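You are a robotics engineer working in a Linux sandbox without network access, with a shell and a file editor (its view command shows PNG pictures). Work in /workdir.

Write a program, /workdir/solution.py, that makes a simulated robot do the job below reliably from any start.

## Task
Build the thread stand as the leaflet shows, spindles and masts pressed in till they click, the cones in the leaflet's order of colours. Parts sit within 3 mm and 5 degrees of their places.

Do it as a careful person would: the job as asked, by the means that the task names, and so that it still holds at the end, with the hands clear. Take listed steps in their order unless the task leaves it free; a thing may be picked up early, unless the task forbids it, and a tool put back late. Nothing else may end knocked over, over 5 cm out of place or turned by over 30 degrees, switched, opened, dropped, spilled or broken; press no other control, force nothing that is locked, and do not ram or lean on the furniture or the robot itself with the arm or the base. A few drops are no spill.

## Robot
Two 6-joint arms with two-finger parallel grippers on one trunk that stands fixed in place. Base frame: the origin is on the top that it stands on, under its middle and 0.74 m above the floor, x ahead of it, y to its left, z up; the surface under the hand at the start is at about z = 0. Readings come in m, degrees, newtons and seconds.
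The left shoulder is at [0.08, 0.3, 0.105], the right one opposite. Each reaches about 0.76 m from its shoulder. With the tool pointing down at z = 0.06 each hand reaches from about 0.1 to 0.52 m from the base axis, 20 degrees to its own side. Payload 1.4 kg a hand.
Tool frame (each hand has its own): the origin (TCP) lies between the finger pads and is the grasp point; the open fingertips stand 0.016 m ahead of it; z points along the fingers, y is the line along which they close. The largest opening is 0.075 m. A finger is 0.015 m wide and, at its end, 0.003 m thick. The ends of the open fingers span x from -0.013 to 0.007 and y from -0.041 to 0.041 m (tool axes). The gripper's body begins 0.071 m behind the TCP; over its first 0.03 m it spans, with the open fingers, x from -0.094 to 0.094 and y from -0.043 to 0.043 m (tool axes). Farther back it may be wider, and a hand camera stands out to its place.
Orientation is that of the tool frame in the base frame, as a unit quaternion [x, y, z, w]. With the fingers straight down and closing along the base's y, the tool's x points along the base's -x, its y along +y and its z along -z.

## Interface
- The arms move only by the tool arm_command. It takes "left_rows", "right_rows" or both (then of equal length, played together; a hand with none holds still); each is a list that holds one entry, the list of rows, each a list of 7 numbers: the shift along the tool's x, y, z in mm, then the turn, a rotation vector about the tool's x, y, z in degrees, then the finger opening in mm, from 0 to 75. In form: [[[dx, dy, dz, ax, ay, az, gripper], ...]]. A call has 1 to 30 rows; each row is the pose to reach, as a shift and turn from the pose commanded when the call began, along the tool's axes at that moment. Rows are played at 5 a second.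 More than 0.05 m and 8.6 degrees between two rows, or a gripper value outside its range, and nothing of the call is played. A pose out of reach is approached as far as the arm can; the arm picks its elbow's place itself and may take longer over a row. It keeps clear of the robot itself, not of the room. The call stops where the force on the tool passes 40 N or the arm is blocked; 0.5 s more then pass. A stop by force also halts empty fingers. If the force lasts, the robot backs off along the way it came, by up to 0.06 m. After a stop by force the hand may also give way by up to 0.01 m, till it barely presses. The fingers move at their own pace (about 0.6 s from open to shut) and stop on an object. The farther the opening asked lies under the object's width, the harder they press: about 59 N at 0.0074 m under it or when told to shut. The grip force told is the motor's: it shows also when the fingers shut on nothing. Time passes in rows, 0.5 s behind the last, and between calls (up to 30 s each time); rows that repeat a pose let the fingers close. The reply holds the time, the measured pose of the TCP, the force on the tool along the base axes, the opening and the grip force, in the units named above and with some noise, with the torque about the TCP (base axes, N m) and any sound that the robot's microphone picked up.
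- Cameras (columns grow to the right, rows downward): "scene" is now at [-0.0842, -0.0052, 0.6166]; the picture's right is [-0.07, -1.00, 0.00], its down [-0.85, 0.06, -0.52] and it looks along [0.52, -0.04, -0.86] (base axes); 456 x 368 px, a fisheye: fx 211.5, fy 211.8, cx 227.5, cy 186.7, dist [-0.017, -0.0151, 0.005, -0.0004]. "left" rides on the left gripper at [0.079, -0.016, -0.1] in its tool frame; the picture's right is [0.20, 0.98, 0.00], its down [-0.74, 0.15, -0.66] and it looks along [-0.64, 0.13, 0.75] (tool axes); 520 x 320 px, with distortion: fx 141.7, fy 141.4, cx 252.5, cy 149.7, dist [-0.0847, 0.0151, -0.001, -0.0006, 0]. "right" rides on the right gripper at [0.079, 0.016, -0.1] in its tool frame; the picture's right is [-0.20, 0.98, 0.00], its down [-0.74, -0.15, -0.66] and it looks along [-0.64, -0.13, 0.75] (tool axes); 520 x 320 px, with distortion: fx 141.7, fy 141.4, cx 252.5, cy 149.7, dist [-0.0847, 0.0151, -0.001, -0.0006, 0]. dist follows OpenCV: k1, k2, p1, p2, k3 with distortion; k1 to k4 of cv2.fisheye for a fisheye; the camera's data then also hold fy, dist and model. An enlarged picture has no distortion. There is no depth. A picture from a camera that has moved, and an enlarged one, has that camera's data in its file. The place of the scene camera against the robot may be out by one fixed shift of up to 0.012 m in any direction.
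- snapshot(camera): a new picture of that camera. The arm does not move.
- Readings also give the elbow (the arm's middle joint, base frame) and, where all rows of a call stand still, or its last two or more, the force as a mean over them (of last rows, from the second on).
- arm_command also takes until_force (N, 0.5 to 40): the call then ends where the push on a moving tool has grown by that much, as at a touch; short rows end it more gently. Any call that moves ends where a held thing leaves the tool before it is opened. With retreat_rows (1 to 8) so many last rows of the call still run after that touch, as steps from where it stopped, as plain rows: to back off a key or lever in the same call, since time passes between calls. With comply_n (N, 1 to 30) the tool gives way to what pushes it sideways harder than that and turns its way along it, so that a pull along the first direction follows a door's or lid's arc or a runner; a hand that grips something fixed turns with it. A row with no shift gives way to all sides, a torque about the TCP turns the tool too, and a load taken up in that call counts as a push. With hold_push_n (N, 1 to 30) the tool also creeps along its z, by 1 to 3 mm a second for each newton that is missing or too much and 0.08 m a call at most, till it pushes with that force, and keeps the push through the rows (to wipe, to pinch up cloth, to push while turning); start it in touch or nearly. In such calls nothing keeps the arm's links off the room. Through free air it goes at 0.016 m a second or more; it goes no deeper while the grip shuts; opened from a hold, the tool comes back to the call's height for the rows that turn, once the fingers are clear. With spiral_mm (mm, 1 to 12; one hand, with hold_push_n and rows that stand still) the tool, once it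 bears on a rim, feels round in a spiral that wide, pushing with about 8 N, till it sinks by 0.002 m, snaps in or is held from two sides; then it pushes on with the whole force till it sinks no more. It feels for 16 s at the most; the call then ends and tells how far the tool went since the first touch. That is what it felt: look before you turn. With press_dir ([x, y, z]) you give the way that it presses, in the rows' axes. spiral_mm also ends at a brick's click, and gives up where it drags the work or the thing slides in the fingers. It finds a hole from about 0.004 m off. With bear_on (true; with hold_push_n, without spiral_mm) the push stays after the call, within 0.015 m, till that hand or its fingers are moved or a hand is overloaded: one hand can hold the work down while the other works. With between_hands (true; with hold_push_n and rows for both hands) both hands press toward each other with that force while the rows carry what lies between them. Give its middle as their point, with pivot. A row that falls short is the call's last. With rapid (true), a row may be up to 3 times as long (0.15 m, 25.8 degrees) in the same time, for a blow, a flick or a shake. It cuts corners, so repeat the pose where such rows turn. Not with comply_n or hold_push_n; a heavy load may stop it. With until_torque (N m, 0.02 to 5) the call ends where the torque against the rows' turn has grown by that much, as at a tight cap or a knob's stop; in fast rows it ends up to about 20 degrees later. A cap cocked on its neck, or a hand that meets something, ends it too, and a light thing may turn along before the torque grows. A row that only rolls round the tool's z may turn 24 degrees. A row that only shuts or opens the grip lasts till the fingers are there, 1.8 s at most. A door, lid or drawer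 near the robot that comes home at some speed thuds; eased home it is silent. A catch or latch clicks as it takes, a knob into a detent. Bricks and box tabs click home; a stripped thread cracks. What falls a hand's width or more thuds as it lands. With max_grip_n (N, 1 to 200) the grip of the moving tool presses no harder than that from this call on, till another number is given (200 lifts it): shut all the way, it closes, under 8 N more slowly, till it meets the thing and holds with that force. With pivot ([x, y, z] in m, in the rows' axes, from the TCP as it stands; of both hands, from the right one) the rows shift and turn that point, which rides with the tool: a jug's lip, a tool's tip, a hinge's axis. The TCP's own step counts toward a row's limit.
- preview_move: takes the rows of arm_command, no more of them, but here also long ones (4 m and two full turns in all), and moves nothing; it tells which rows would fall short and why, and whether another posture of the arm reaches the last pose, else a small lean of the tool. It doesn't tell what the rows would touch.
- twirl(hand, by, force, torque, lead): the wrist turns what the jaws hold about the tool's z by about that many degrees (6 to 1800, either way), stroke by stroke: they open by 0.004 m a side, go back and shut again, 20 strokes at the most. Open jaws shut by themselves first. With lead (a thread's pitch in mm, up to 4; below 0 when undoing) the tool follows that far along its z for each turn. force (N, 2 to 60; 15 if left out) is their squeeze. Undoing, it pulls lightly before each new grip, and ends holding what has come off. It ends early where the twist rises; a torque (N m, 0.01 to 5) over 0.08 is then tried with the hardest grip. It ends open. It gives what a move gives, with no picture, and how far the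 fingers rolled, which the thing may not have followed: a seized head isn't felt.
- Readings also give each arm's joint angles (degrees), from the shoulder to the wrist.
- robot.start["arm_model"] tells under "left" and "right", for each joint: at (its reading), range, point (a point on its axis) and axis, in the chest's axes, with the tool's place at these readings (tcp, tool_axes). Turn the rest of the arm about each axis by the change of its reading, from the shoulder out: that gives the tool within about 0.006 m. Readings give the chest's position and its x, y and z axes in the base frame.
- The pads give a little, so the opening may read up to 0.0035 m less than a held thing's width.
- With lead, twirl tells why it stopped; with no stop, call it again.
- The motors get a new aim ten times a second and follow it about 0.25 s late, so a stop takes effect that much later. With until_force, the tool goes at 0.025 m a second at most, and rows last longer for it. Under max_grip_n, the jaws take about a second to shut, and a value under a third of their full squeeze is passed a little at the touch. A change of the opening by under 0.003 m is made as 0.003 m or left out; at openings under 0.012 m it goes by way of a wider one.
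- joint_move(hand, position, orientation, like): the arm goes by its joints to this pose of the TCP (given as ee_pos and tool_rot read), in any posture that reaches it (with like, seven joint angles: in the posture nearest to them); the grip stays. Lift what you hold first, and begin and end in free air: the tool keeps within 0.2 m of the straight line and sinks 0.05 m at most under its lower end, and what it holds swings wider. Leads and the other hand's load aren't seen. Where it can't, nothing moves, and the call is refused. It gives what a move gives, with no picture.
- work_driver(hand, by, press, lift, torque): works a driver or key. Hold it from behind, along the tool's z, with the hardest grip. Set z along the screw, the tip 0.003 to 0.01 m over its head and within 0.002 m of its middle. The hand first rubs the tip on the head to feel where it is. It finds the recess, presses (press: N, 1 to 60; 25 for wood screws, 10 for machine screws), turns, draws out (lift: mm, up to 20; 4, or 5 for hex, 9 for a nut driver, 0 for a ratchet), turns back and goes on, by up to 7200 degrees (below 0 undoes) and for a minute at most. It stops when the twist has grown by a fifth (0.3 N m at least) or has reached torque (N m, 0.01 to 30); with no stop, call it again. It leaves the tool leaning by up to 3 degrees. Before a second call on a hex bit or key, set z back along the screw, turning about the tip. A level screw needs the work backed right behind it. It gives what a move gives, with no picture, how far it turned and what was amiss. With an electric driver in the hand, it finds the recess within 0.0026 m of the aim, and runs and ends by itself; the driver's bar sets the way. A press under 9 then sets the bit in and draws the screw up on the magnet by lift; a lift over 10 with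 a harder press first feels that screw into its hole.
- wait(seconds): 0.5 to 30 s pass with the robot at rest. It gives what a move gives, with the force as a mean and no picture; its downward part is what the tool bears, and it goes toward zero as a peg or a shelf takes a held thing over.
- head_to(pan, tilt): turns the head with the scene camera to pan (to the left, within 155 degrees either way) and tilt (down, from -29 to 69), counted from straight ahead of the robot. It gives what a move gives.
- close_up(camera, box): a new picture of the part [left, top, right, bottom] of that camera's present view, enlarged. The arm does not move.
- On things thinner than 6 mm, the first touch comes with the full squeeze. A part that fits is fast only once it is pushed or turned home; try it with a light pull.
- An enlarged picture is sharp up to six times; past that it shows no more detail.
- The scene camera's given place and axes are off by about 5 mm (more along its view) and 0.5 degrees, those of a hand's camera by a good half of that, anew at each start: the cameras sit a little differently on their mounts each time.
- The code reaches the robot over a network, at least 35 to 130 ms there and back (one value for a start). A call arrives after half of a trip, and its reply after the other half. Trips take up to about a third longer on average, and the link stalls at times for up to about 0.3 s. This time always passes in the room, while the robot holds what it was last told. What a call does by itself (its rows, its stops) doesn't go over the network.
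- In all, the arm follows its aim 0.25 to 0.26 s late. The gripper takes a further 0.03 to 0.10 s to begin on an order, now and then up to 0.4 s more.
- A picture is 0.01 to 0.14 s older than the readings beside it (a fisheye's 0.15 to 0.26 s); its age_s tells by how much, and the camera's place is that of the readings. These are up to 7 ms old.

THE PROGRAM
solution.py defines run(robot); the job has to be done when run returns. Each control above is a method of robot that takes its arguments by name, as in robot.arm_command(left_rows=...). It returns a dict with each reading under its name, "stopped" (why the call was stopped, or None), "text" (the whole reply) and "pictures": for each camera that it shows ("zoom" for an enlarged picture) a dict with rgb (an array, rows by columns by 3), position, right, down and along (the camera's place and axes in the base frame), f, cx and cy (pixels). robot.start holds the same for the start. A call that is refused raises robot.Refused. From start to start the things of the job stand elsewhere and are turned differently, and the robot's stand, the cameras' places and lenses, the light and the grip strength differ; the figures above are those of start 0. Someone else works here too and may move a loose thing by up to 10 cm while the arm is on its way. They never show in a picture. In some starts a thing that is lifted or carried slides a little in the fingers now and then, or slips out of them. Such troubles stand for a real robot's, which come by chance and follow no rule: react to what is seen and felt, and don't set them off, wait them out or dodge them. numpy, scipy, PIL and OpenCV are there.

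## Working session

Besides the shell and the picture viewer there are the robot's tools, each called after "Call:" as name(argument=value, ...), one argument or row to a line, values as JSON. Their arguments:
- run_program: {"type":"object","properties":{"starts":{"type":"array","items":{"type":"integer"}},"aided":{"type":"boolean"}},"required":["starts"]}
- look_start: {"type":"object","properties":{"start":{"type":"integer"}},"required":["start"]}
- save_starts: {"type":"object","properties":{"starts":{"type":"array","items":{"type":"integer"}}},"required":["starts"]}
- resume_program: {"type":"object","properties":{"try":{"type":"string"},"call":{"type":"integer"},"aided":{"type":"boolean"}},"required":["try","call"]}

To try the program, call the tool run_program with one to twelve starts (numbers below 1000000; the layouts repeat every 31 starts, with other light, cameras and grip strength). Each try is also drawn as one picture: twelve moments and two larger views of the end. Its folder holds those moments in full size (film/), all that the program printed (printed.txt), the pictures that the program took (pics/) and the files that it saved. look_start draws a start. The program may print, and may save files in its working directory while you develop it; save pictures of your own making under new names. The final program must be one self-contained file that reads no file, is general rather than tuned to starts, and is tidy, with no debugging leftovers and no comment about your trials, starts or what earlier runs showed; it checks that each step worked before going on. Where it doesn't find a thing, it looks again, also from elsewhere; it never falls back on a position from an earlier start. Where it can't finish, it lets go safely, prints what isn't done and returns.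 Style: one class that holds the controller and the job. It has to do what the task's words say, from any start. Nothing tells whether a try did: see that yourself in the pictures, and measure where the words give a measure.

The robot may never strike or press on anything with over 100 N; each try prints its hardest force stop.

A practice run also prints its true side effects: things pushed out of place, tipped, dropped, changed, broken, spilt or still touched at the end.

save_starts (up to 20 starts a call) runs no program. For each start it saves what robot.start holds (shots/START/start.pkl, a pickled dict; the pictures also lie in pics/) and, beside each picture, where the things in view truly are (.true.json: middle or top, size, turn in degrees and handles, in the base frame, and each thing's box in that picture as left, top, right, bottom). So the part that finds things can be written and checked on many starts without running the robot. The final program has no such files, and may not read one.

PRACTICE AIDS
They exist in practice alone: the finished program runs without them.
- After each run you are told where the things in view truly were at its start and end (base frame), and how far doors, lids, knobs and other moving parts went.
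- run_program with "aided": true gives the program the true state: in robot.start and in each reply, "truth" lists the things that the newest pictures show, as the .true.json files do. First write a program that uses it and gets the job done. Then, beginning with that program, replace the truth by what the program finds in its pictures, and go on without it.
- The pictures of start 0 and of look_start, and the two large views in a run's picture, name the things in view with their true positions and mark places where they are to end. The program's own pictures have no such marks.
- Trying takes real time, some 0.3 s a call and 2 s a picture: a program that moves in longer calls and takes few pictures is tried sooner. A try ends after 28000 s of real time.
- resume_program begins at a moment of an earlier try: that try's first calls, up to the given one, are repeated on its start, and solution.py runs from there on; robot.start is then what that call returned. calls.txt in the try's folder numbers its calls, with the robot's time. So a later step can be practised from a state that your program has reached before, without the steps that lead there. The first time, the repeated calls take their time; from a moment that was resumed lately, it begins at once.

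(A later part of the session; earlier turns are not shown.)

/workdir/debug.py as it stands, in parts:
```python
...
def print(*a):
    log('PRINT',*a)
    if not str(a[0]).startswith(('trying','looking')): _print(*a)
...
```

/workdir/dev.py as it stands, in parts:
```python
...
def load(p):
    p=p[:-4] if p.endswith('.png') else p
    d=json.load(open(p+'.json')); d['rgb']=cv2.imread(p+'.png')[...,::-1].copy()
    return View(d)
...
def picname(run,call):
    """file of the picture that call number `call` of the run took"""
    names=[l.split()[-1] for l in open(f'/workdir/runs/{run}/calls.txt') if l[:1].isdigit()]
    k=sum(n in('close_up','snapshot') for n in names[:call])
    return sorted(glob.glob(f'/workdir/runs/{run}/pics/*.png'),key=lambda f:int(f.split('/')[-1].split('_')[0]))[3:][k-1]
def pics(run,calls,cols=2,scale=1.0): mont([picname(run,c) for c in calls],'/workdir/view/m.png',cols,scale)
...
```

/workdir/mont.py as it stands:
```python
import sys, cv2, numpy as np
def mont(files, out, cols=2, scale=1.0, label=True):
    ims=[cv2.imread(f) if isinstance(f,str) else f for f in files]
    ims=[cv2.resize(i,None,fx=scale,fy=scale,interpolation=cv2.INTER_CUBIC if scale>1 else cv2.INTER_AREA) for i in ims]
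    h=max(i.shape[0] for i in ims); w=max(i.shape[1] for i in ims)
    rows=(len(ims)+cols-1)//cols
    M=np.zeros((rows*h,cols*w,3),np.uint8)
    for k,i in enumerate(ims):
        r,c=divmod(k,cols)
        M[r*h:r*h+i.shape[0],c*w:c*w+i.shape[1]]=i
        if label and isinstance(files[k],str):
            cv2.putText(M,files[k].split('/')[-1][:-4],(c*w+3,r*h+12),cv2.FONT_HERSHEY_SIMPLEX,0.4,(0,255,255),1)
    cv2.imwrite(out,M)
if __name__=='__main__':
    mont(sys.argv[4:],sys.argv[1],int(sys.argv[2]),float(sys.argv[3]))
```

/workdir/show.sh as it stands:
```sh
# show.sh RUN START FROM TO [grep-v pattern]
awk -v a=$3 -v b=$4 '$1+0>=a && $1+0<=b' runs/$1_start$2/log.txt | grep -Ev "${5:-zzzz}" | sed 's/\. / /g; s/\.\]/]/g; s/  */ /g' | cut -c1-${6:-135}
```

```bash
cd /workdir && sed -n 420,981p src/70_job.py
```

```text
            self.loose += self.search(overview, arm, kind, colour, self.missing(kind, colour))
        if arm is None:
            if max(map(self.missing, RODS)) > 0:
                self.search_rack(overview)
            self.search_stand()

    def look_out(self, lookout):
        arm, other = sorted(self.arms, key=lambda a: a.hand != lookout.hand)
        self.park(other)
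        self.hover(arm, lookout.place, lookout.yaw, 25)
        return arm

    def seek(self, kinds):
        """Looks round, also with the hands' cameras, till no part of these kinds is missing."""
        for lookout in [None] + LOOKOUTS:
            if max(map(self.missing, kinds)) <= 0:
                break
            arm = lookout and self.look_out(lookout)
            if arm:
                self.survey(arm)
            self.search_rods(arm)
        for arm in self.arms:
            self.park(arm)

    def replace(self, part, now):
        self.loose = [t for t in self.loose if t is not part] + ([now] if now else [])

    def inspect(self):
        """Whether the uppermost parts sit in their places. One that is caught out of it counts as loose."""
        done, parts = [slot for slot in self.slots if slot.done], self.built()
        view = parts and self.zoom(None, np.vstack([part.outline for part in parts]), 0.015)
        for k, (slot, part) in enumerate(zip(done, parts)):
            if any(t.kind != 'bar' and level_gap(t.T, part.T) < 0.012 for t in parts[k + 1:] + self.loose):
                continue
            now = fit(part, [view], motions([0.001, 0.001, 0.003], [2, 2, 0.3]), self.things(), 2)
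            if not seated(now, part):
                closer = self.zoom(None, part.points(), 0.05)
                now = fit(part, [closer], motions([0.002, 0.002, 0.015], [5, 5, 1]), self.things())
                astray = now.match > 0.5 and not seated(now, part)
                slot.done = not astray and (slot.pressed or seated(now, part) or now.seen < 0.2)
                self.loose += [now] if astray else []
        return all(slot.done for slot in done)

    def gauge(self, arm, unsure=False):
        """Measures how the part lies in the fingers, and where the hand is with it. With `unsure`, a rod or the
        bar may be held far from the place that was meant."""
        kind = arm.held.kind
        others, unsure = self.built() if kind == 'mast' else [], unsure and kind in (*RODS, 'bar')
        for widen in (1, 3, 8):
            tool = arm.tool
            part = arm.held.at(tool @ arm.held.T)
            spread = motions(np.array([0.002 * widen, 0.0007, 0.002 * widen]), [0.7, 2.5 * widen, 0.7], tool[:3, :3],
                             tool[:3, 3], part.centre)
            near, far = (self.zoom(camera, part.points(), 0.008 * widen + 0.02 * unsure) for camera in (arm, None))
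            if far:
                far.doubts = arm.doubts(part.centre)
            views = [view for view in (near, far) if view]
            if unsure and kind in RODS:
                found = fit_ends(part, views, spread, others, self.base)
            else:
                found = (fit_along if unsure else fit)(part, views, spread, others)
            if found.match > (0.4 if kind in RODS else 0.26):
                arm.held = found.at(inverse(tool) @ found.T)
                arm.adjust(found.centre, found.drift)
                return True
        return False

    # ------------------------------------------------------------ getting ready

    def calibrate_mount(self, arm):
        """Finds how the camera sits on the hand, by the fingertips against the wall."""
        for yaw in (10, -10, 25):
            yaw *= SIDE[arm.hand]
            self.travel(arm, pose(arm_foot(arm.hand) + turn(UP, yaw) @ [0.3, 0, 0.32], tool_axes(yaw, 78)))
            view = self.zoom(arm, apply(arm.tool, fingertips(arm.width)), 0.014)
            mount = mount_from_fingertips(View(view.data, arm.given_mount), arm.width)
            if mount is not None:
                arm.mount = mount
                return

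    def find_base(self):
        for pan, tilt in ((-5, 55), (15, 55), (-25, 50)):
            self.call('head_to', pan=pan, tilt=tilt)
            self.scene = View(self.robot.snapshot(camera='scene')['pictures']['scene'])
            for guess in base_guesses(self.scene):
                sighting = sight_base(self.zoom(None, apply(guess, BASE_CORNERS), 0.03), guess, 0.04)
                if sighting and sighting.marks >= 9:
                    self.base = level_frame(self.scene.T @ inverse(sighting.view.T) @ guess)
                    self.scene = self.scene.moved(self.base @ inverse(guess) @ sighting.view.T)
                    sighting = sight_base(self.zoom(None, apply(self.base, BASE_CORNERS), 0.015), self.base, 0.006)
                    self.scene = View(self.scene.data, sighting.view.T, white_of(sighting.view, self.base))
                    return
        raise Hitch('the base is not to be seen')

    def read_leaflet(self):
        leaflet = next(t for t in self.fixtures if t.kind == 'leaflet')
        for points in (apply(leaflet.T, LEAFLET_CONES.reshape(-1, 3)), leaflet.outline):
            order = colour_order(self.zoom(None, points, 0.02), leaflet.T)
            if order:
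                return order
        raise Hitch('the colours on the leaflet could not be read')

    def calibrate_arm(self, arm):
        """Shows the base to the hand's camera from several sides."""
        side = SIDE[arm.hand]
        for place, yaw, tilt in (([-0.08, 0.1, 0.2], 25, 25), ([0.0, 0.05, 0.24], 0, 35), ([0.0, -0.03, 0.2], 25, 40),
                                 ([0.05, 0.1, 0.2], -20, 25), ([0.0, 0.3, 0.22], -65, 15)):
            point = np.array(place) * [1, side, 1]
            self.hover(arm, point, heading(apply(self.bench, point) - arm_foot(arm.hand)) + yaw * side, tilt)
        self.park(arm)
        if arm.white is None:
            raise Hitch(f'the {arm.hand} camera does not see the base')

    def prepare(self):
        for arm in self.arms:
            self.rise(arm, 0.2)
            self.calibrate_mount(arm)
            self.park(arm)
        self.find_base()
        self.bench = self.base
        self.fixtures += [Thing('ground', np.eye(4), [Block((-0.3, 1), (-1, 1), (-0.2, 0))]),
                          Thing('ground', self.bench, [MAT]), Thing('rest', self.bench, BAR_REST),
                          Thing('leaflet', self.bench @ LEAFLET_PLACE, [LEAFLET])]
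        self.fixtures += [Thing('leaflet', self.bench @ T, [block]) for T, block in NEIGHBOURS]
        self.slots = stand_slots(self.read_leaflet())
        self.survey()
        for arm in self.arms:
            self.calibrate_arm(arm)
        self.seek(SQUEEZE)

    # ------------------------------------------------------------ choosing

    def lift_for(self, part):
        """The straight way by which a part comes free of what it stands in or on."""
        foot = apply(inverse(self.base), part.T[:3, 3])
        entries = [slot.entry + slot.T[2, 3] - foot[2] for slot in self.slots
                   if slot.kind == part.kind and np.linalg.norm(foot[:2] - slot.T[:2, 3]) < 0.01 and part.lean < 30]
        return max([0.04] + [entry + 0.018 for entry in entries]) * UP

    def way_to(self, targets, arm, grip, obstacles, bound=NEVER):
        """The cheapest way to bring a part in this grip to one of the targets: slots, each with its price."""
        best = None
        for slot, price in sorted(targets, key=lambda target: target[1]):
            if price >= bound or slot.entry and not grip.camera_below and slot.kind != 'bar':
                continue
            part = slot.part(self.base)
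            eased = part.kind == 'holder' and not slot.entry and part.lean < 10
            carry, eye = ((slot.entry + 0.018) * UP, self.scene.eye) if slot.entry else (0.04 * UP, None)
            way = best_way(arm, part, grip.eased() if eased else grip, carry, obstacles, bound - price, eye,
                           slot.pressed)
            if way:
                bound = way.cost + price
                best = way._replace(cost=bound, slot=slot)
        return best

    def plan(self, part, targets, arms, bound=NEVER, but=None):
        """The cheapest plan to take the part to one of the targets."""
        best, obstacles, lift = None, self.obstacles(but or part), self.lift_for(part)
        beside = [Thing('ground', t.T, t.solids) if t.kind in ('base', 'rack') and part.lean > 45
                  and t.distance(part.centre) < 0.015 and t.box[1, 2] < part.centre[2] else t for t in obstacles]
        least = min([NEVER] + [price for _, price in targets])
        for grip, arm in product(grips(part.kind), arms):
            left = bound - grip.cost
            take = left > least and best_way(arm, part, grip, lift, beside, left - least)
            put = take and self.way_to(targets, arm, grip, obstacles, left - take.cost)
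            if put:
                bound = grip.cost + take.cost + put.cost
                best = Plan(bound, arm, part, grip, take, put, targets)
        return best

    def free_places(self, part):
        """Level places within easy reach that have the most room round them."""
        others = [t for t in self.obstacles(part) if t.kind != 'ground']
        places = grid(np.arange(-0.28, 0.16, 0.02), np.arange(-0.36, 0.52, 0.02), MAT_Z - BASE_Z).reshape(-1, 3)
        to_edge = abs(Block(*zip(MAT.low[:2], MAT.high[:2]), (-1, 1)).distance(places))
        places = apply(self.bench, places[to_edge > 0.03])
        reach = np.min([abs(np.linalg.norm((places - arm_foot(hand))[:, :2], axis=1) - 0.31) for hand in SIDE], axis=0)
        room = np.min([t.distance(places + 0.01 * UP) for t in others], axis=0)
        parked = [link for hand in SIDE for link in arm_links(hand, parked_joints(hand))]
        in_view = clearances(np.linspace(places, self.scene.eye, 24, axis=1), parked + HEAD_POST, 0.04)
        merit = np.minimum(room, 0.09) - 0.3 * np.maximum(reach - 0.04, 0) + 2 * in_view
        for _ in range(4):
            place = places[np.argmax(merit)]
            merit[np.linalg.norm(places - place, axis=1) < 0.11] = -1
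            yield place

    def spots(self, part, lying):
        """Slots where the part may be set down for a while, lying or standing. A rod on its point will soon lie."""
        poses, entry, turns = [], 0.0, resting_turns(part.kind, heading(self.bench[:3, 1]))
        if part.kind in RODS and not lying:
            poses = [self.rack.T @ pose(socket) for kind, socket in RACK_SOCKETS if self.rack and kind == part.kind]
            entry = 0.018
        elif part.kind == 'bar' and not lying:
            poses = [self.bench @ BAR_ON_REST]
        else:
            turns = turns if part.kind == 'bar' else turns[1:] if lying else turns[:1]
            for place, R in product(self.free_places(part), turns + [turn([1, 0, 0], 180)] * (part.kind in RODS)):
                height = self.floor(place) - ((part.corners - part.middle) @ R.T)[:, 2].min()
                poses.append(pose(np.r_[place[:2], height] - R @ part.middle, R))
        others = [t for t in self.obstacles(part) if t.kind not in ('ground', 'rest', 'rack' if entry else '')]
        return [Slot('a free place', part.kind, inverse(self.base) @ T, entry, part.colour) for T in poses
                if clearances(part.at(T).points()[None], others)[0] > 0.012]

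    def places_aside(self, part):
        """Targets for setting the part down, better standing than lying."""
        return [(spot, REGRIP * lying) for lying in (False, True) for spot in self.spots(part, lying)]

    def detour(self, part, targets, bound):
        """A plan that first sets the part down where it is better to take."""
        best, aside = None, []
        for lying in (False, True):
            onward, limit = targets + aside, bound - REGRIP
            for spot in self.spots(part, lying):
                then = self.plan(spot.part(self.base), onward, self.arms, limit, part)
                if then:
                    aside, limit = aside + [(spot, REGRIP + then.cost)], min(limit, then.cost + 3)
            best = self.plan(part, aside, self.arms, bound) or best
            bound = best.cost if best else bound
        return best

    def make_room(self, part):
        """A plan that takes away a loose thing that lies close beside the part."""
        for other in self.loose:
            if other.kind not in RODS and other is not part and other.distance(part.points(0.01)).min() < 0.03:
                targets = [(spot, price) for spot, price in self.places_aside(other)
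                           if spot.part(self.base).distance(part.points(0.01)).min() > 0.05]
                plan = self.plan(other, targets, self.arms, 20)
                if plan:
                    return plan

    def choose(self, slots):
        """The plan for the next part of this step. What lies on the base is in the way, and goes first."""
        parts = [t for t in self.loose if t.kind == slots[0].kind]
        base = Thing('base', self.base)
        in_way = [t for t in parts if base.distance(t.points()).min() < 0.003 and t.centre[2] > BASE_Z]
        options = []
        for part in sorted(in_way or parts, key=lambda t: (not t.askew, (t.lean < 45) == (t.kind == 'cone'))):
            others = [t for t in self.loose if t is not part]
            targets = [(slot, 0.0) for slot in slots if slot.colour == part.colour
                       and all(t.distance(slot.part(self.base).points(0.01)).min() > 0.002 for t in others)][:1]
            plan = self.plan(part, targets, self.arms)
            if plan and plan.cost < (15 if part.askew else 5):
                return plan
            options.append((plan.cost if plan else NEVER, part, targets, plan))
        for cost, part, targets, plan in sorted(options, key=lambda option: option[0]):
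            plan = cost > 9 and self.detour(part, targets, cost) or plan
            plan = (not plan or plan.take.cost > 15) and self.make_room(part) or plan
            if plan:
                return plan
        raise Hitch(f'there is no way to take a {slots[0].kind}')

    # ------------------------------------------------------------ handling

    def approach(self, plan):
        """Brings the open hand near the part and looks at it. Gives the plan for the part as it lies now."""
        arm = plan.arm
        for _ in range(4):
            arm.opening = arm.loose_opening = plan.take.opening
            with shunning(arm, plan.take.T):
                self.travel(arm, shifted(plan.take.T, plan.take.free))
            self.register(arm)
            before, part = plan.part, self.look_at(plan.part, arm)
            self.replace(before, part)
            if part is None:
                self.mirages.append(before)
                raise Hitch(f'a {before.kind} is not where it was')
            if gap(before.T, part.T)[0] < 0.006 and gap(before.T, part.T)[1] < 7:
                take = plan.take._replace(T=part.T @ inverse(before.T) @ plan.take.T)
                return plan._replace(part=part, take=take)
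            plan = self.plan(part, plan.targets, [arm], plan.cost + 6)
            if plan is None:
                raise Hitch(f'a {part.kind} lies otherwise than thought')
        raise Hitch(f'a {part.kind} does not keep still')

    def take(self, plan):
        """Grips the part and lifts it. The fingertips touch the ground beside a lying rod."""
        arm, part, T = plan.arm, plan.part, plan.take.T
        for share in (0.75, 0.15):
            self.glide(arm, shifted(T, share * plan.take.free))
            if gap(arm.tool, shifted(T, share * plan.take.free))[0] > 0.009:
                arm.halted = True
                raise Hitch(f'something is in the way to the {part.kind}')
        if part.kind in RODS and part.lean > 45:
            self.settle(arm, shifted(T, 0.15 * plan.take.free), np.zeros((1, 3)), 0.0015)
            self.glide(arm, shifted(T, -0.004 * UP), 0.004)
        else:
            self.glide(arm, T, 0.005)
            self.settle(arm, T, np.zeros((1, 3)), 0.0015)
        self.set_fingers(arm, 0.0, max_grip_n=SQUEEZE[part.kind])
        self.replace(part, None)
        arm.presses = 0
        if not 0.5 * plan.grip.width < arm.width < plan.grip.width + 0.005:
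            raise Hitch(f'the fingers did not close on the {part.kind}')
        held, grip = inverse(arm.tool) @ part.T, inverse(part.T) @ T
        R = swing(held[:3, :3] @ grip[:3, 1], [0, 1, 0]) @ held[:3, :3]
        arm.held = part.at(pose(apply(held, grip[:3, 3]) * [1, 0, 1] - R @ grip[:3, 3], R))
        self.lift(arm, part, plan.take.carry)

    def in_rack(self, part):
        return bool(self.rack) and part.kind in RODS and self.rack.distance(part.T[:3, 3]) < -0.005

    def lift(self, arm, part, carry):
        """Lifts the gripped part. A rod that leans in its hole is first set upright, or the rack would come along."""
        start = arm.tool
        if self.in_rack(part):
            pivot = apply(part.T, 0.008 * UP)
            start = pose(pivot, swing(part.T[:3, 2], UP)) @ pose(-pivot) @ start
            self.glide(arm, start, 0.004)
        self.glide(arm, shifted(start, carry))
        if self.in_rack(part) and self.rack_hangs(part.T[:3, 3]):
            self.glide(arm, start)
            arm.held = None
            raise Hitch(f'the {part.kind} sticks in the rack')

    def rack_hangs(self, socket):
        """Whether the rack is seen lifted at this socket."""
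        view, others = self.zoom(None, self.rack.points(), 0.04), self.things(self.rack)
        still = fit(self.rack, [view], resting_spread(self.rack, 0.003), others, 2)
        lifted = self.rack.at(shifted(self.rack.T, 0.012 * UP))
        lifted = fit(lifted, [view], motions([0.004, 0.004, 0.01], [4, 5, 2]), others)
        height = apply(lifted.T @ inverse(self.rack.T), socket)[2] - socket[2]
        return lifted.match > max(still.match + 0.08, 0.4) and height > 0.012

    def tool_for(self, arm, goal, near):
        """The tool's pose that puts the held part at `goal`, turned about its axis to lie nearest to `near`."""
        spin = heading((inverse(goal) @ near @ arm.held.T)[:3, 0])
        if arm.held.kind == 'bar':
            spin = 180 * round(spin / 180)
        return goal @ pose([0, 0, 0], turn(UP, spin)) @ inverse(arm.held.T)

    def guiding_points(self, arm):
        return apply(arm.held.T, MAST_HOLES if arm.held.kind == 'bar' else np.zeros((1, 3)))

    def heights_over(self, arm, slot):
        return (apply(arm.tool, self.guiding_points(arm)) - (self.base @ slot.T)[:3, 3])[:, 2]

    def on_pins(self, slot, doubt):
        """The bar's place on the masts' pins as they stand; the masts may lean by about `doubt` degrees."""
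        offsets = []
        for hole, mast in zip(apply(self.base, MAST_HOLES), [part for part in self.built() if part.kind == 'mast']):
            spread = motions(np.zeros(3), [0.3 + doubt, doubt, 0], about=hole, centre=mast.centre)
            now = fit(mast, [self.zoom(None, mast.points(), 0.012)], spread, self.things())
            offsets.append(apply(now.T - mast.T, [0, 0, mast.height]) * (now.match > LEAST_MATCH['mast']))
        yaw = (offsets[1] - offsets[0]) @ self.base[:3, 0] / np.ptp(MAST_HOLES[:, 1])
        return nudged(self.base @ slot.T, np.r_[np.mean(offsets, axis=0)[:2], 0, 0, 0, yaw])

    def shoulder_turn(self, arm, q):
        """The turn of the shoulder alone that lowers the held part, at posture q, by a millimetre."""
        before, after = (apply(tool_pose(arm.hand, q + k * SHOULDER), self.guiding_points(arm)) for k in (0, 1))
        return SHOULDER * 0.001 / (before - after)[:, 2].mean()

    def dip(self, arm, millimetres):
        """Lowers the held part by the shoulder alone: joints that start together do not keep step."""
        before = joints_for(arm.hand, arm.command)
        after = bearing(arm, arm.q) + millimetres * self.shoulder_turn(arm, arm.q) + 1.6 * FRICTION
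        self.play(arm, [tool_pose(arm.hand, before + t * SHOULDER * (after - before)) for t in (0.4, 0.7, 1)])

    def aim(self, arm, slot, way, goal):
        """Holds the part, by sight, where a dip will take it into the mouth of `goal`."""
        tolerance = 0.0015 if slot.kind == 'cone' else 0.0007 if slot.kind == 'bar' else 0.0005
        self.regain_step(arm)
        for attempt in range(5):
            self.register(arm)
            if not self.gauge(arm):
                raise Hitch(f'{slot.name} is not to be seen in the fingers')
            q = arm.joints_to(shifted(self.tool_for(arm, goal, way.T), (slot.entry + 0.002) * UP))
            height = np.clip(1000 * (self.heights_over(arm, slot).mean() - slot.entry), 4.5, 7)
            T, points = arm.tool_at(q - (height - 2) * self.shoulder_turn(arm, q)), self.guiding_points(arm)
            misses = apply(T, points) - apply(arm.tool, points)
            if attempt and within(misses, 1.4 * tolerance):
                return
            if abs(misses).max() > 0.004:
                self.glide(arm, T)
            self.settle(arm, T, points, tolerance)

    def press(self, arm, slot, way):
        """Pushes a rod straight down, harder and harder, till it clicks."""
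        seat, self.clicked = self.tool_for(arm, self.base @ slot.T, way.T), False
        arm.presses += 1
        try:
            for force in range(6, 34, 3):
                height = self.heights_over(arm, slot)[0]
                if self.clicked or height < -0.008 or force > 12 and height > slot.entry - 0.005:
                    break
                q = pushing(arm.hand, arm.joints_to(shifted(seat, height * UP)), arm.held.T[:3, 3], force)
                self.play(arm, [tool_pose(arm.hand, np.clip(q, JOINT_LOW + 0.5, JOINT_HIGH - 0.5))] * 2)
            self.play(arm, [blend(arm.command, arm.read, t) for t in (0.4, 0.7, 0.9)])
        except Hitch:
            if arm.held is None:
                raise
        return self.clicked

    def insert(self, arm, way):
        """Puts the held part into or onto its place. After a miss it aims anew, and a little to the sides."""
        slot = way.slot
        along = unit((self.base @ slot.T)[:3, 3] * [1, 1, 0] - self.scene.eye * [1, 1, 0])
        across = cross(UP, along)
        for tries, offset in enumerate((0, 0, -along, along, across, -across, -2 * along, 2 * along)):
            if arm.presses > 2:
                arm.held = arm.held.turned([1, 0, 0], 180)
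                arm.held.votes, arm.presses = 1.0, 0
                raise Hitch(f'{slot.name} does not click, so it may be upside down')
            self.track_base()
            goal = self.on_pins(slot, 0.1 + 0.1 * tries) if slot.kind == 'bar' else self.base @ slot.T
            goal = shifted(goal, 0.001 * offset)
            self.aim(arm, slot, way, goal)
            seat, self.clicked = self.tool_for(arm, goal, way.T), False
            self.dip(arm, 1000 * (self.heights_over(arm, slot).mean() - slot.entry) + 4.5)
            self.glide(arm, shifted(seat, (slot.entry - 0.01) * UP), 0.004)
            depth = slot.entry - self.heights_over(arm, slot).max()
            if slot.pressed and depth > 0.0037 and (self.clicked or self.press(arm, slot, way)):
                return
            if not slot.pressed and depth > 0.0055:
                self.glide(arm, shifted(seat, 0.0005 * UP), 0.007)
                if self.heights_over(arm, slot).max() < 0.008:
                    return
            unsure = arm.presses > 0 or tries % 3 == 2 or depth < -0.003 or slot.kind == 'bar'
            self.glide(arm, shifted(seat, (slot.entry + (0.025 if unsure and slot.pressed else 0.008)) * UP), 0.007)
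            if unsure:
                self.gauge(arm, unsure)
        raise Hitch(f'{slot.name} does not go in')

    def true_up(self, arm, way):
        """The masts give a little and stay as they are pushed, so the seated bar is led to its very place by sight."""
        bar, spread = way.slot.part(self.base), motions([0.002, 0.003, 0], [0, 0, 0.5], self.base[:3, :3])
        for _ in range(16):
            now, gripped = fit(bar, [self.zoom(None, bar.points(), 0.012)], spread, self.things()), arm.opening == 0
            misses = apply(bar.T - now.T, MAST_HOLES) * (now.match > LEAST_MATCH['bar'])
            if within(misses, 0.001 if gripped else 0.0016) == gripped:
                self.set_fingers(arm, way.opening if gripped else 0.0)
            elif gripped:
                held = inverse(arm.tool) @ now.T
                beyond = shifted(bar.T, 0.4 * misses.mean(0))
                self.settle(arm, beyond @ inverse(held), apply(held, MAST_HOLES), 0.0006)
            else:
                return
        self.set_fingers(arm, way.opening)

    def back_out(self, arm, slot):
        """Draws the held part straight off the place; one that does not come is to be let go where it is."""
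        def depth():
            return slot.entry - self.heights_over(arm, slot).min() if arm.held else -np.inf

        for _ in range(3):
            with forgiving():
                if depth() > -0.004:
                    self.glide(arm, shifted(arm.tool, (depth() + 0.02) * UP), 0.007)
        if depth() > 0:
            arm.held = None

    def set_down(self, arm, way):
        """Lowers the held part till it rests on the free place."""
        drop = arm.held.at(way.T @ arm.held.T).box[0, 2] - way.slot.part(self.base).box[0, 2]
        self.glide(arm, shifted(way.T, -(drop + 0.001) * UP), 0.006)

    def put(self, arm, targets, unsure=True):
        """Brings the held part to one of the targets, and lets it go there."""
        def find_way():
            return self.way_to(targets, arm, Grip(inverse(arm.held.T), arm.width + 0.0015), self.obstacles())

        for _ in range(3):
            way, before = find_way(), arm.held.T
            if way is None:
                raise Hitch(f'the {arm.held.kind} cannot be put down in this grip')
            with shunning(arm, way.T):
                self.travel(arm, shifted(way.T, way.carry))
            self.register(arm)
            self.gauge(arm, unsure)
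            if gap(before, arm.held.T)[0] < 0.006 and gap(before, arm.held.T)[1] < 6:
                break
        try:
            with shunning(arm, way.T):
                (self.insert if way.slot.entry else self.set_down)(arm, way)
        except Hitch:
            self.back_out(arm, way.slot)
            raise
        part, arm.held, way.slot.done = arm.held.at(arm.tool @ arm.held.T), None, True
        self.set_fingers(arm, way.opening)
        if way.slot is self.slots[-1]:
            self.true_up(arm, way)
        self.glide(arm, shifted(arm.tool, way.free))
        if part.kind in RODS and abs(part.lean - 90) < 45:
            self.park(arm)
            part.view = self.zoom(None, part.points(), 0.06)
            self.loose.append(part)
        elif part.kind == 'bar' and way.slot is not self.slots[-1]:
            self.loose.append(way.slot.part(self.base))

    def carry_out(self, plan):
        """Takes a part and puts it in its place; if that fails with the part in the hand, it is set down."""
        arm = plan.arm
        with forgiving():
            arm.failures += 1
            if arm.failures % 3 == 0:
                arm.forget()
                self.calibrate_arm(arm)
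            plan = self.approach(plan)
            with shunning(arm, plan.take.T):
                self.take(plan)
            self.put(arm, plan.targets, not self.in_rack(plan.part))
            arm.failures = 0
        self.get_rid(arm, plan.targets)
        self.stand_clear(arm)

    def get_rid(self, arm, targets=None):
        """Puts what the hand still holds to one of the targets or, with none given, aside."""
        with forgiving():
            if arm.held:
                self.rise(arm, 0.04)
                self.put(arm, self.places_aside(arm.held) if targets is None else targets)

    def stand_clear(self, arm):
        """Empties the hand, lifts it off whatever it is at, and takes the arm out of the way."""
        for _ in range(2):
            self.get_rid(arm)
        for _ in range(3):
            with forgiving():
                part, arm.held = arm.held and arm.held.at(arm.tool @ arm.held.T), None
                if part:
                    self.glide(arm, shifted(arm.tool, (self.floor(part.centre) - part.box[0, 2]) * UP))
                if arm.opening == 0 or arm.halted:
                    self.set_fingers(arm, arm.loose_opening)
                    self.rise(arm, 0.08)
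                return self.park(arm)

    # ------------------------------------------------------------ the whole

    def build(self):
        stuck = 0
        for _ in range(ROUNDS):
            self.track_base(far=True)
            self.survey()
            if not self.inspect():
                continue
            slots = self.step()
            if not slots or stuck > 2:
                return
            try:
                self.seek([slots[0].kind])
                plan = self.choose(slots)
            except Hitch as hitch:
                print(f'looking again: {hitch}')
                self.loose, self.mirages, stuck = [t for t in self.loose if t.kind != slots[0].kind], [], stuck + 1
                for arm in self.arms:
                    self.stand_clear(arm)
                continue
            self.carry_out(plan)

    def run(self):
        try:
            self.prepare()
            self.build()
        except Exception as trouble:
            print(f'giving up: {trouble}')
        for arm in self.arms:
            self.stand_clear(arm)
        waiting = [slot.name for slot in self.slots if not slot.done]
        print('not done: ' + ', '.join(waiting or ['the stand']) if waiting or not self.slots else 'the stand is built')


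def run(robot):
    Job(robot).run()
```

```bash
cd /workdir && sh show.sh 030 288 425 545 'zzzz' 150 | head -130
```

```text
 425 reg True [ 0 -0.1 -0 ] 0
 427 fit holder d [-0.1 -0.1 0.1] [ 0.2 -0 -0.1] m 0.61 s 0.65 dr [ 0.1 -0 0.1] nv 2 c [ 360.8 -170.8 147.2] lean 1.0 
 428 dip [-0.1 -0.5 7.3] -> [ 0 -0.7 -5.7]
 429 glide [ 360.1 -174 143.6] err [-0.5 0.2 -1.6] F [3.3 0.5 1.1] w 21.9
 430 glide [ 360.1 -174 69.1] err [-0.1 -0.2 0.9] F [ 0.9 -1 0.9] w 21.9
 431 fingers 47.9
 432 glide [ 352.1 -198.1 138.7] err [ 0.1 0.8 -1.7] F [-0.6 0.6 -1.9] w 47.9
 434 travel right p[ 8 -667 289] hd -98 tilt 33 err [1.3 3 5.2] 0.1s
 437 fit holder d [-0.1 0 -0.1] [0.1 0.2 0 ] m 0.45 s 0.65 dr [0 0 0] nv 1 c [ 588.9 -403.9 29.8] lean 5.6 
 438 insp spindle d [0 0 0.5] lean 0.1 match 0.78 seen 0.69
 438 insp holder d [-0.9 0.2 0.4] lean 0.2 match 0.83 seen 1.00
 438 insp holder d [-0.6 0.1 0.7] lean 0.1 match 0.82 seen 1.00
 438 insp holder d [-0.3 0.1 0.4] lean 0.1 match 0.81 seen 1.00
 438 insp holder d [-0.3 0.5 0.6] lean 0.2 match 0.81 seen 1.00
 438 === holder black -> holder 5 1s cost 5.3 right [ 589 -404 30] lean 6 grip 25/40 | take 0.9 p[ 582 -405 45] hd 12 tilt 29 open 38 | put 3.4 p[ 358
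 440 travel right p[ 546 -413 110] hd 12 tilt 29 err [ 0.9 -2.8 2 ] 0.1s
 440 reg False [0 0 0] 0
 442 fit holder d [2.3 3.5 0 ] [ 0.8 -0.5 0 ] m 0.00 s 0.78 dr [-0 0 -0] nv 2 c [ 591 -400.8 29.8] lean 5.7 
 442 fit holder d [2.4 3.5 0.1] [ 1.2 -0.8 0.1] m 0.00 s 0.78 dr [-0 0 -0] nv 2 c [ 591 -401 29.9] lean 5.9 
 442 fit holder d [0 0 0] [0 0 0] m 0.00 s 0.78 dr [0 0 0] nv 2 c [ 591 -401 29.9] lean 5.9 
 442 PRINT trying again: a holder is not where it was
 444 travel right p[ 8 -667 289] hd -98 tilt 33 err [ 1.8 0.7 -4.4] 0.1s
 452 fit holder d [ 1.2 -0.7 0.1] [0.1 0.3 0 ] m 0.00 s 1.00 dr [0 0 0] nv 1 c [ 364.9 -228.7 55.1] lean 0.3 
 453 insp spindle d [0 0 0.5] lean 0.0 match 0.79 seen 0.69
 453 insp holder d [-0.9 0.2 0.4] lean 0.2 match 0.83 seen 1.00
 453 insp holder d [-0.7 0.1 0.7] lean 0.1 match 0.82 seen 1.00
 453 insp holder d [-0.5 0.2 0.7] lean 0.2 match 0.82 seen 1.00
 453 insp holder d [-0.5 0.6 0.8] lean 0.2 match 0.81 seen 1.00
 453 hover right ([0.06, -0.28, 0.21], 0, 25)
 454 travel right p[ 426 -388 248] hd -1 tilt 30 err [ 2.1 -1.7 -6.5] 0.0s
 454 reg False [0 0 0] 0
 458 hover right ([0.09, -0.15, 0.21], 70, 25)
 459 travel right p[ 447 -255 250] hd 44 tilt 37 err [ 1.2 -0.1 -0.8] 0.0s
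 460 reg True [ 0.2 -0.3 0.5] 0
 462 found holder black [ 669.4 -342.8 31.1] lean 5 match 0.61 seen 0.74 
 464 travel right p[ 8 -667 289] hd -98 tilt 33 err [2.7 3.3 4.8] 0.0s
 464 === holder black -> holder 5 16s cost 20.3 right [ 669 -343 31] lean 5 grip 50/45 | take 14.6 p[ 663 -340 52] hd -22 tilt 46 open 45 | put 2.7 p[
 466 travel right p[ 613 -320 104] hd -22 tilt 46 err [ 1.5 -15.4 15.1] 0.7s
 466 reg False [0 0 0] 0
 468 fit holder d [-0.5 -0.9 -0.1] [ 0.6 -3.6 -0 ] m 0.32 s 0.58 dr [ 0.9 1.6 -0.2] nv 2 c [ 667.3 -343.9 31.1] lean 1.2 
 468 fit holder d [-0.4 -0.7 -0.1] [ 0.6 -3.7 -0.6] m 0.32 s 0.57 dr [ 0.8 1.4 -0.1] nv 2 c [ 667.4 -343.7 31.1] lean 1.1 
 468 fit holder d [ 0.1 0.1 -0.2] [ 0 -0.2 0.1] m 0.31 s 0.58 dr [ 1 1.4 -0.1] nv 2 c [ 667.3 -343.7 30.9] lean 0.9 
 468 PRINT trying again: a holder is not where it was
 470 travel right p[ 8 -667 289] hd -98 tilt 33 err [ 2.1 0.7 -5.2] 0.6s
 478 fit holder d [ 1.1 -0.6 0.1] [ 0.1 0.2 -0 ] m 0.00 s 1.00 dr [0 0 0] nv 1 c [ 364.8 -228.6 55.1] lean 0.3 
 479 insp spindle d [0 0 0.5] lean 0.0 match 0.79 seen 0.69
 479 insp holder d [-0.9 0.2 0.4] lean 0.1 match 0.83 seen 1.00
 479 insp holder d [-0.7 0.1 0.8] lean 0.1 match 0.82 seen 1.00
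 479 insp holder d [-0.2 0.1 0.4] lean 0.1 match 0.81 seen 1.00
 479 insp holder d [-0.5 0.6 0.9] lean 0.3 match 0.82 seen 1.00
 479 hover right ([0.06, -0.28, 0.21], 0, 25)
 480 travel right p[ 426 -388 248] hd -2 tilt 30 err [ 2 -2.6 -3.4] 0.0s
 480 reg False [0 0 0] 0
 484 hover right ([0.09, -0.15, 0.21], 70, 25)
 485 travel right p[ 447 -255 250] hd 44 tilt 37 err [ 0.6 0 -0.9] 0.0s
 486 reg True [ 0.1 -0.5 0.5] 0
 490 hover right ([-0.12, -0.3, 0.21], -10, 25)
 491 travel right p[ 244 -425 248] hd -13 tilt 30 err [ 1 2.4 -0.2] 0.0s
 492 reg True [-0 -0.6 -1.1] 0
 496 hover right ([-0.2, -0.1, 0.21], 80, 25)
 497 travel right p[ 154 -216 250] hd 58 tilt 50 err [-1 1.3 1.9] 0.0s
 498 reg True [-2.2 -0.7 0.7] 0
 504 found holder black [ 341.7 -186.7 47.2] lean 105 match 0.39 seen 0.35 
 506 travel right p[ 8 -667 289] hd -98 tilt 33 err [ 4.4 -0.4 -0.9] 0.1s
 506 === holder black -> a free place 19s cost 34.6 right [ 342 -187 47] lean 105 grip 140/15 | take 14.5 p[ 342 -195 54] hd 94 tilt 36 open 49 | put 
 506 hover right (array([-0.1, -0.1, 0.2]), np.float64(-4.16585132209541), 25)
 508 travel right p[ 276 -203 238] hd 1 tilt 30 err [ 1.4 -1.4 0.3] 0.1s
 509 reg True [ 0.5 0.2 -0.2] 0
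 509 hover right (array([ 0 , -0.1, 0.2]), np.float64(24.630032195191895), 35)
 510 travel right p[ 352 -151 282] hd 25 tilt 40 err [ 1.8 1.5 -0.9] 0.0s
 511 reg True [ 0.2 -0 0.4] 0
 511 hover right (array([0 , 0 , 0.2]), np.float64(11.195378841951658), 40)
 512 travel right p[346 -67 242] hd 14 tilt 44 err [ 0.5 0.1 -1.9] 0.0s
 513 reg True [-0.4 -0.1 -0.2] 0
 513 hover right (array([ 0.1, -0.1, 0.2]), np.float64(34.30628102921355), 25)
 514 travel right p[ 407 -202 239] hd 32 tilt 30 err [ 1.2 1.9 -0.4] 0.0s
 515 reg True [-0.1 -0.2 -1 ] 0
 515 hover right (array([ 0 , -0.3, 0.2]), np.float64(45.212557913447945), 15)
 516 travel right p[ 364 -415 259] hd 6 tilt 34 err [ 2.3 -1.1 -0.1] 0.0s
 517 reg True [-1.1 0.7 0.4] 0
 518 travel right p[ 8 -667 289] hd -98 tilt 33 err [2.2 2.2 0.1] 0.0s
 520 travel right p[ 342 -195 124] hd 94 tilt 36 err [ 1.2 -1.6 -0.7] 0.1s
 521 reg True [-0.2 0.3 -0.3] 0
 523 fit holder d [ 7.8 -7.2 -1.1] [-0.6 -0.1 5 ] m 0.08 s 0.80 dr [ 0.5 -0.6 -0.4] nv 2 c [ 347.4 -193.9 45.9] lean 105.4 
 523 fit holder d [10.5 1.8 -0.8] [-9.6 1.1 7.1] m 0.11 s 0.83 dr [ 0.8 -0.1 0.2] nv 2 c [ 349.1 -186.2 42.5] lean 114.5 
 523 fit holder d [ 0.7 0.2 -0.6] [ 0.2 -0.5 0.9] m 0.12 s 0.83 dr [0.6 0.1 0.3] nv 2 c [ 349.6 -186 41.9] lean 114.4 
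 523 fit holder d [-0.1 0 -0.2] [ 0.1 -0.9 -0.4] m 0.28 s 0.91 dr [1.6 0.1 1.1] nv 2 c [ 351 -189.2 65.9] lean 106.5 
 523 fit holder d [ 2.6 -0.5 -1.7] [ 4.1 -2.3 3.7] m 0.10 s 0.56 dr [ 0.1 0.2 -0.1] nv 2 c [ 364.5 -164.3 49.3] lean 75.4 
 523 PRINT trying again: a holder is not where it was
 525 travel right p[ 8 -667 289] hd -98 tilt 33 err [1.9 4.1 4.6] 0.1s
 533 fit holder d [ 1.2 -0.6 0.1] [ 0.1 0.2 -0 ] m 0.00 s 1.00 dr [0 0 0] nv 1 c [ 364.9 -228.6 55.1] lean 0.3 
 534 insp spindle d [0 0 0.4] lean 0.0 match 0.79 seen 0.69
 534 insp holder d [-0.9 0.2 0.4] lean 0.3 match 0.83 seen 1.00
 534 insp holder d [-0.8 0.1 1 ] lean 0.1 match 0.82 seen 1.00
 534 insp holder d [-0.2 0.1 0.3] lean 0.1 match 0.81 seen 1.00
 534 insp holder d [-0.3 0.5 0.6] lean 0.2 match 0.81 seen 1.00
 534 hover right ([0.06, -0.28, 0.21], 0, 25)
 535 travel right p[ 426 -389 248] hd -1 tilt 30 err [ 1 -1.3 -3.5] 0.0s
 535 reg False [0 0 0] 0
 538 hover right ([0.09, -0.15, 0.21], 70, 25)
 539 travel right p[ 447 -256 250] hd 44 tilt 38 err [ 0.9 0.4 -1.1] 0.0s
 540 reg True [ 0.1 -0.1 0.3] 0
 544 hover right ([-0.12, -0.3, 0.21], -10, 25)
 545 travel right p[ 244 -425 247] hd -13 tilt 30 err [ 0.3 2.9 -0.7] 0.0s
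```

```bash
cd /workdir && awk '$1+0>=434 && $1+0<=536' runs/030_start288/calls.txt | head -30; cat > t80.py <<'E'
from dev import *
run='030_start288'
for c in (436,446,455,460,467,468,472,481,527):
    try:
        p=picname(run,c); d=json.load(open(p[:-4]+'.json')); print(c,p,np.round(d['position'],3))
    except Exception as e: print(c,e)
pics(run,[436,446,472,527],2,1.0)
E
python3 t80.py
```

```text
434 520.9 s arm_command
435 521.0 s close_up
436 521.2 s close_up
437 521.5 s close_up
438 521.7 s close_up
439 529.2 s arm_command
440 530.6 s arm_command
441 530.7 s close_up
442 530.8 s close_up
443 537.7 s arm_command
444 539.1 s arm_command
445 539.2 s close_up
446 539.4 s close_up
447 539.7 s close_up
448 539.8 s close_up
449 539.9 s close_up
450 540.0 s close_up
451 540.1 s close_up
452 540.2 s close_up
453 540.4 s close_up
454 546.3 s arm_command
455 546.4 s close_up
456 546.5 s close_up
457 546.9 s close_up
458 547.2 s close_up
459 551.5 s arm_command
460 551.6 s close_up
461 551.8 s close_up
462 551.9 s close_up
463 558.8 s arm_command
436 /workdir/runs/030_start288/pics/478_zoom.png [-0.079 -0.007  0.622]
446 /workdir/runs/030_start288/pics/489_zoom.png [-0.079 -0.007  0.622]
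455 /workdir/runs/030_start288/pics/498_zoom.png [ 0.32  -0.373  0.294]
460 /workdir/runs/030_start288/pics/503_zoom.png [ 0.389 -0.361  0.279]
467 /workdir/runs/030_start288/pics/511_zoom.png [ 0.508 -0.28   0.123]
468 /workdir/runs/030_start288/pics/512_zoom.png [-0.079 -0.007  0.622]
472 /workdir/runs/030_start288/pics/517_zoom.png [-0.079 -0.007  0.622]
481 /workdir/runs/030_start288/pics/526_zoom.png [ 0.32  -0.374  0.296]
527 /workdir/runs/030_start288/pics/574_zoom.png [-0.079 -0.007  0.622]
```

View /workdir/view/m.png

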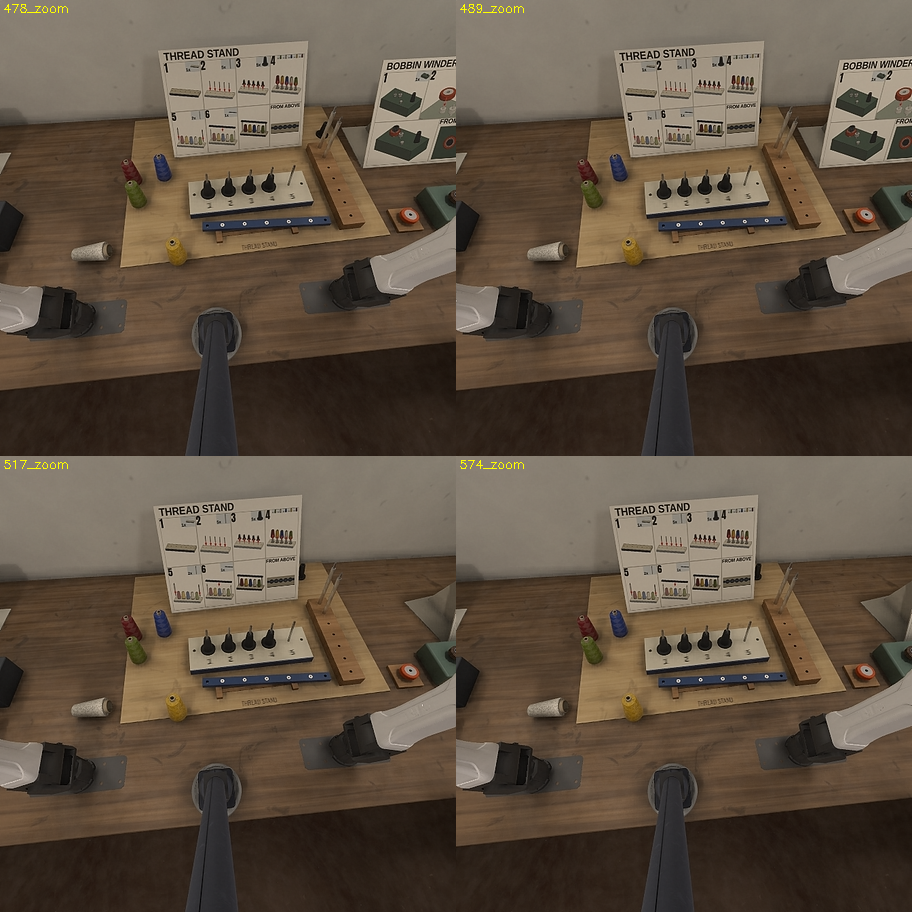

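```bash
cd /workdir && cat > t80.py <<'E'
from dev import *
run='030_start288'
pics(run,[455,456,457,458,460,461,462,467,468],3,0.8)
E
python3 t80.py; ls runs/030_start288/ runs/030_start288/film | head -40; cat debug.py | head -80
```

```text
runs/030_start288/:
calls.txt
dbg
dyn.pkl
film
film.png
log.txt
pics
printed.txt
solution.py

runs/030_start288/film:
00_0s.png
01_47s.png
02_91s.png
03_150s.png
04_244s.png
05_378s.png
06_529s.png
07_741s.png
08_915s.png
09_1131s.png
10_1323s.png
11_1492s.png


# ======== practice only
import os,time,pickle,traceback
np.set_printoptions(precision=1,suppress=True,linewidth=220)
LOG=open('log.txt','w'); os.makedirs('dbg',exist_ok=True); NC=[0]; NP=[0]; JOB=[None]; CTX=['']; DYN=[]
def log(*a): LOG.write('%4d '%NC[0]+' '.join(' '.join(str(x).split()) if isinstance(x,np.ndarray) else str(x) for x in a)+'\n'); LOG.flush()
_print=print
def print(*a):
    log('PRINT',*a)
    if not str(a[0]).startswith(('trying','looking')): _print(*a)
ArmState.force=np.zeros(3)
class Rob:
    def __init__(s,r): s.r=r; s.start=r.start; s.Refused=r.Refused; s.truth=None
    def __getattr__(s,n):
        f=getattr(s.r,n)
        def g(**k):
            NC[0]+=1
            if NC[0]==CAP: raise RuntimeError('call cap')
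            r=f(**k)
            if 'truth' in r: s.truth=r['truth']
            if 'left_force' in r:
                for a in JOB[0].arms: a.force=np.array(r[a.hand+'_force'])
            if n not in('close_up','snapshot'):
                ex=[l for l in r['text'].split('\n') if l and not l.startswith(('left_','right_','chest','head ','clock','right joints','left joints','stops so far'))]
                if ex or r['stopped']: log('   TEXT',str(ex)[:200],'w',r['left_gripper_width'],r['right_gripper_width'])
            return r
        return g
def _draw(view,thing,im,col):
    for s in thing.solids:
        p=apply(inverse(view.T)@thing.T,s.corners)
        if p[:,2].min()<0.01: continue
        uv=view.project(apply(thing.T,s.corners))
        cv2.polylines(im,[np.round(cv2.convexHull(uv.astype(np.float32))*16).astype(np.int32)],True,col,1,cv2.LINE_AA,4)
def pack(v): return ({k:x for k,x in v.data.items() if k!='rgb'},cv2.imencode('.jpg',v.rgb,[1,98])[1],v.T,v.white,[(c.T,[s.corners for s in c.solids]) for c in v.cover])
def packt(L): return [(o.kind,o.colour,o.T) for o in L]
_fit=fit
def fit(thing,views,spread,others=(),levels=3):
    f=_fit(thing,views,spread,others,levels)
    if CTX[0]=='inspect' and levels==2: log('   insp',thing.kind,'d',(f.centre-thing.centre)*1000,'lean %.1f match %.2f seen %.2f'%(f.lean,f.match,f.seen))
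    if levels==3 and views:
        ims=[]
        for v in views:
            im=v.rgb.copy(); _draw(v,f,im,(255,0,255)); c=np.zeros((456,im.shape[1],3),np.uint8); c[:im.shape[0]]=im; ims.append(c)
        NP[0]+=1; name='dbg/%04d_%03d_%s'%(NC[0],NP[0],thing.kind)
        cv2.imwrite(name+'.jpg',np.hstack(ims)[...,::-1])
        if KEEP: pickle.dump((packt([thing,f]),spread,packt(others),[pack(v) for v in views]),open(name+'.pkl','wb'))
        d=difference(f.T,thing.T); log('   fit',thing.kind,'d',d[:3]*1000,np.degrees(d[3:]),'m %.2f s %.2f'%(f.match,f.seen),'dr',f.drift*1000,'nv',len(views),'c',f.centre*1000,'lean %.1f'%f.lean,terr(f))
    return f
KEEP=True; CAP=2500
NAMES={'spindle':'spindle','mast':'mast','holder':'cone holder','cone':'machine cone','bar':'guide bar'}
def terr(f):
    T=JOB[0].robot.truth
    if not T or not hasattr(JOB[0],'to_true'): return ''
    c=apply(JOB[0].to_true,f.centre); L=[(np.linalg.norm(np.array(t['centre'])-c),t) for t in T if t['name']==NAMES.get(f.kind)]
    if not L: return ''
    e,t=min(L,key=lambda x:x[0]); return 'TE %s %s'%(' '.join(str((c-t['centre'])*1000).split()),t['tilt']) if e<0.04 else 'TE none'
def wrapm(name,pre=None,post=None):
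    f=getattr(Job,name)
    def g(s,*a,**k):
        if pre: pre(s,*a,**k)
        t=time.process_time()
        r=f(s,*a,**k)
        if post: post(s,r,time.process_time()-t,*a,**k)
        return r
    setattr(Job,name,g)
def hd(T): return 'p%s hd %.0f tilt %.0f'%(' '.join(str((T[:3,3]*1000).round()).split()),heading(T[:3,2]),angle_between(T[:3,2],-UP))
def true_base(T):
    b=[t for t in T or [] if t['name']=='stand base']
    return pose([*b[0]['centre'][:2],0.03],turn(UP,b[0]['yaw']+90))@pose([0.0087,0,0]) if b else None
def pbase(s,r,t):
    tb=true_base(s.robot.truth or s.robot.start.get('truth'))
    if tb is not None: s.to_true=tb@inverse(s.base)
    log('base',s.base[:3,3]*1000,heading(s.base[:3,0]))
wrapm('find_base',post=pbase)
wrapm('calibrate_mount',post=lambda s,r,t,a:log('mount',a.hand,(a.mount-a.given_mount)[:3,3]*1000))
wrapm('read_leaflet',post=lambda s,r,t:log('colours',r))
wrapm('search',post=lambda s,r,t,o,a,k,c,n:[log('found',f.kind,f.colour,f.centre*1000,'lean %.0f match %.2f seen %.2f'%(f.lean,f.match,f.seen),terr(f)) for f in r])
wrapm('search_rods',pre=lambda s,a:B0.update(l=list(s.loose)),post=lambda s,r,t,a:[log('found',f.kind,f.centre*1000,'lean %.0f'%f.lean,terr(f),'%.0fs'%t) for f in s.loose if not any(f is o for o in B0['l'])])
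wrapm('glimpses',post=lambda s,r,t,a:[log('glimpse',a and a.hand,f.kind,f.centre*1000,'lean %.0f match %.2f seen %.2f'%(f.lean,f.match,f.seen),terr(f),'%.0fs'%t) for f in r[:6]])
```

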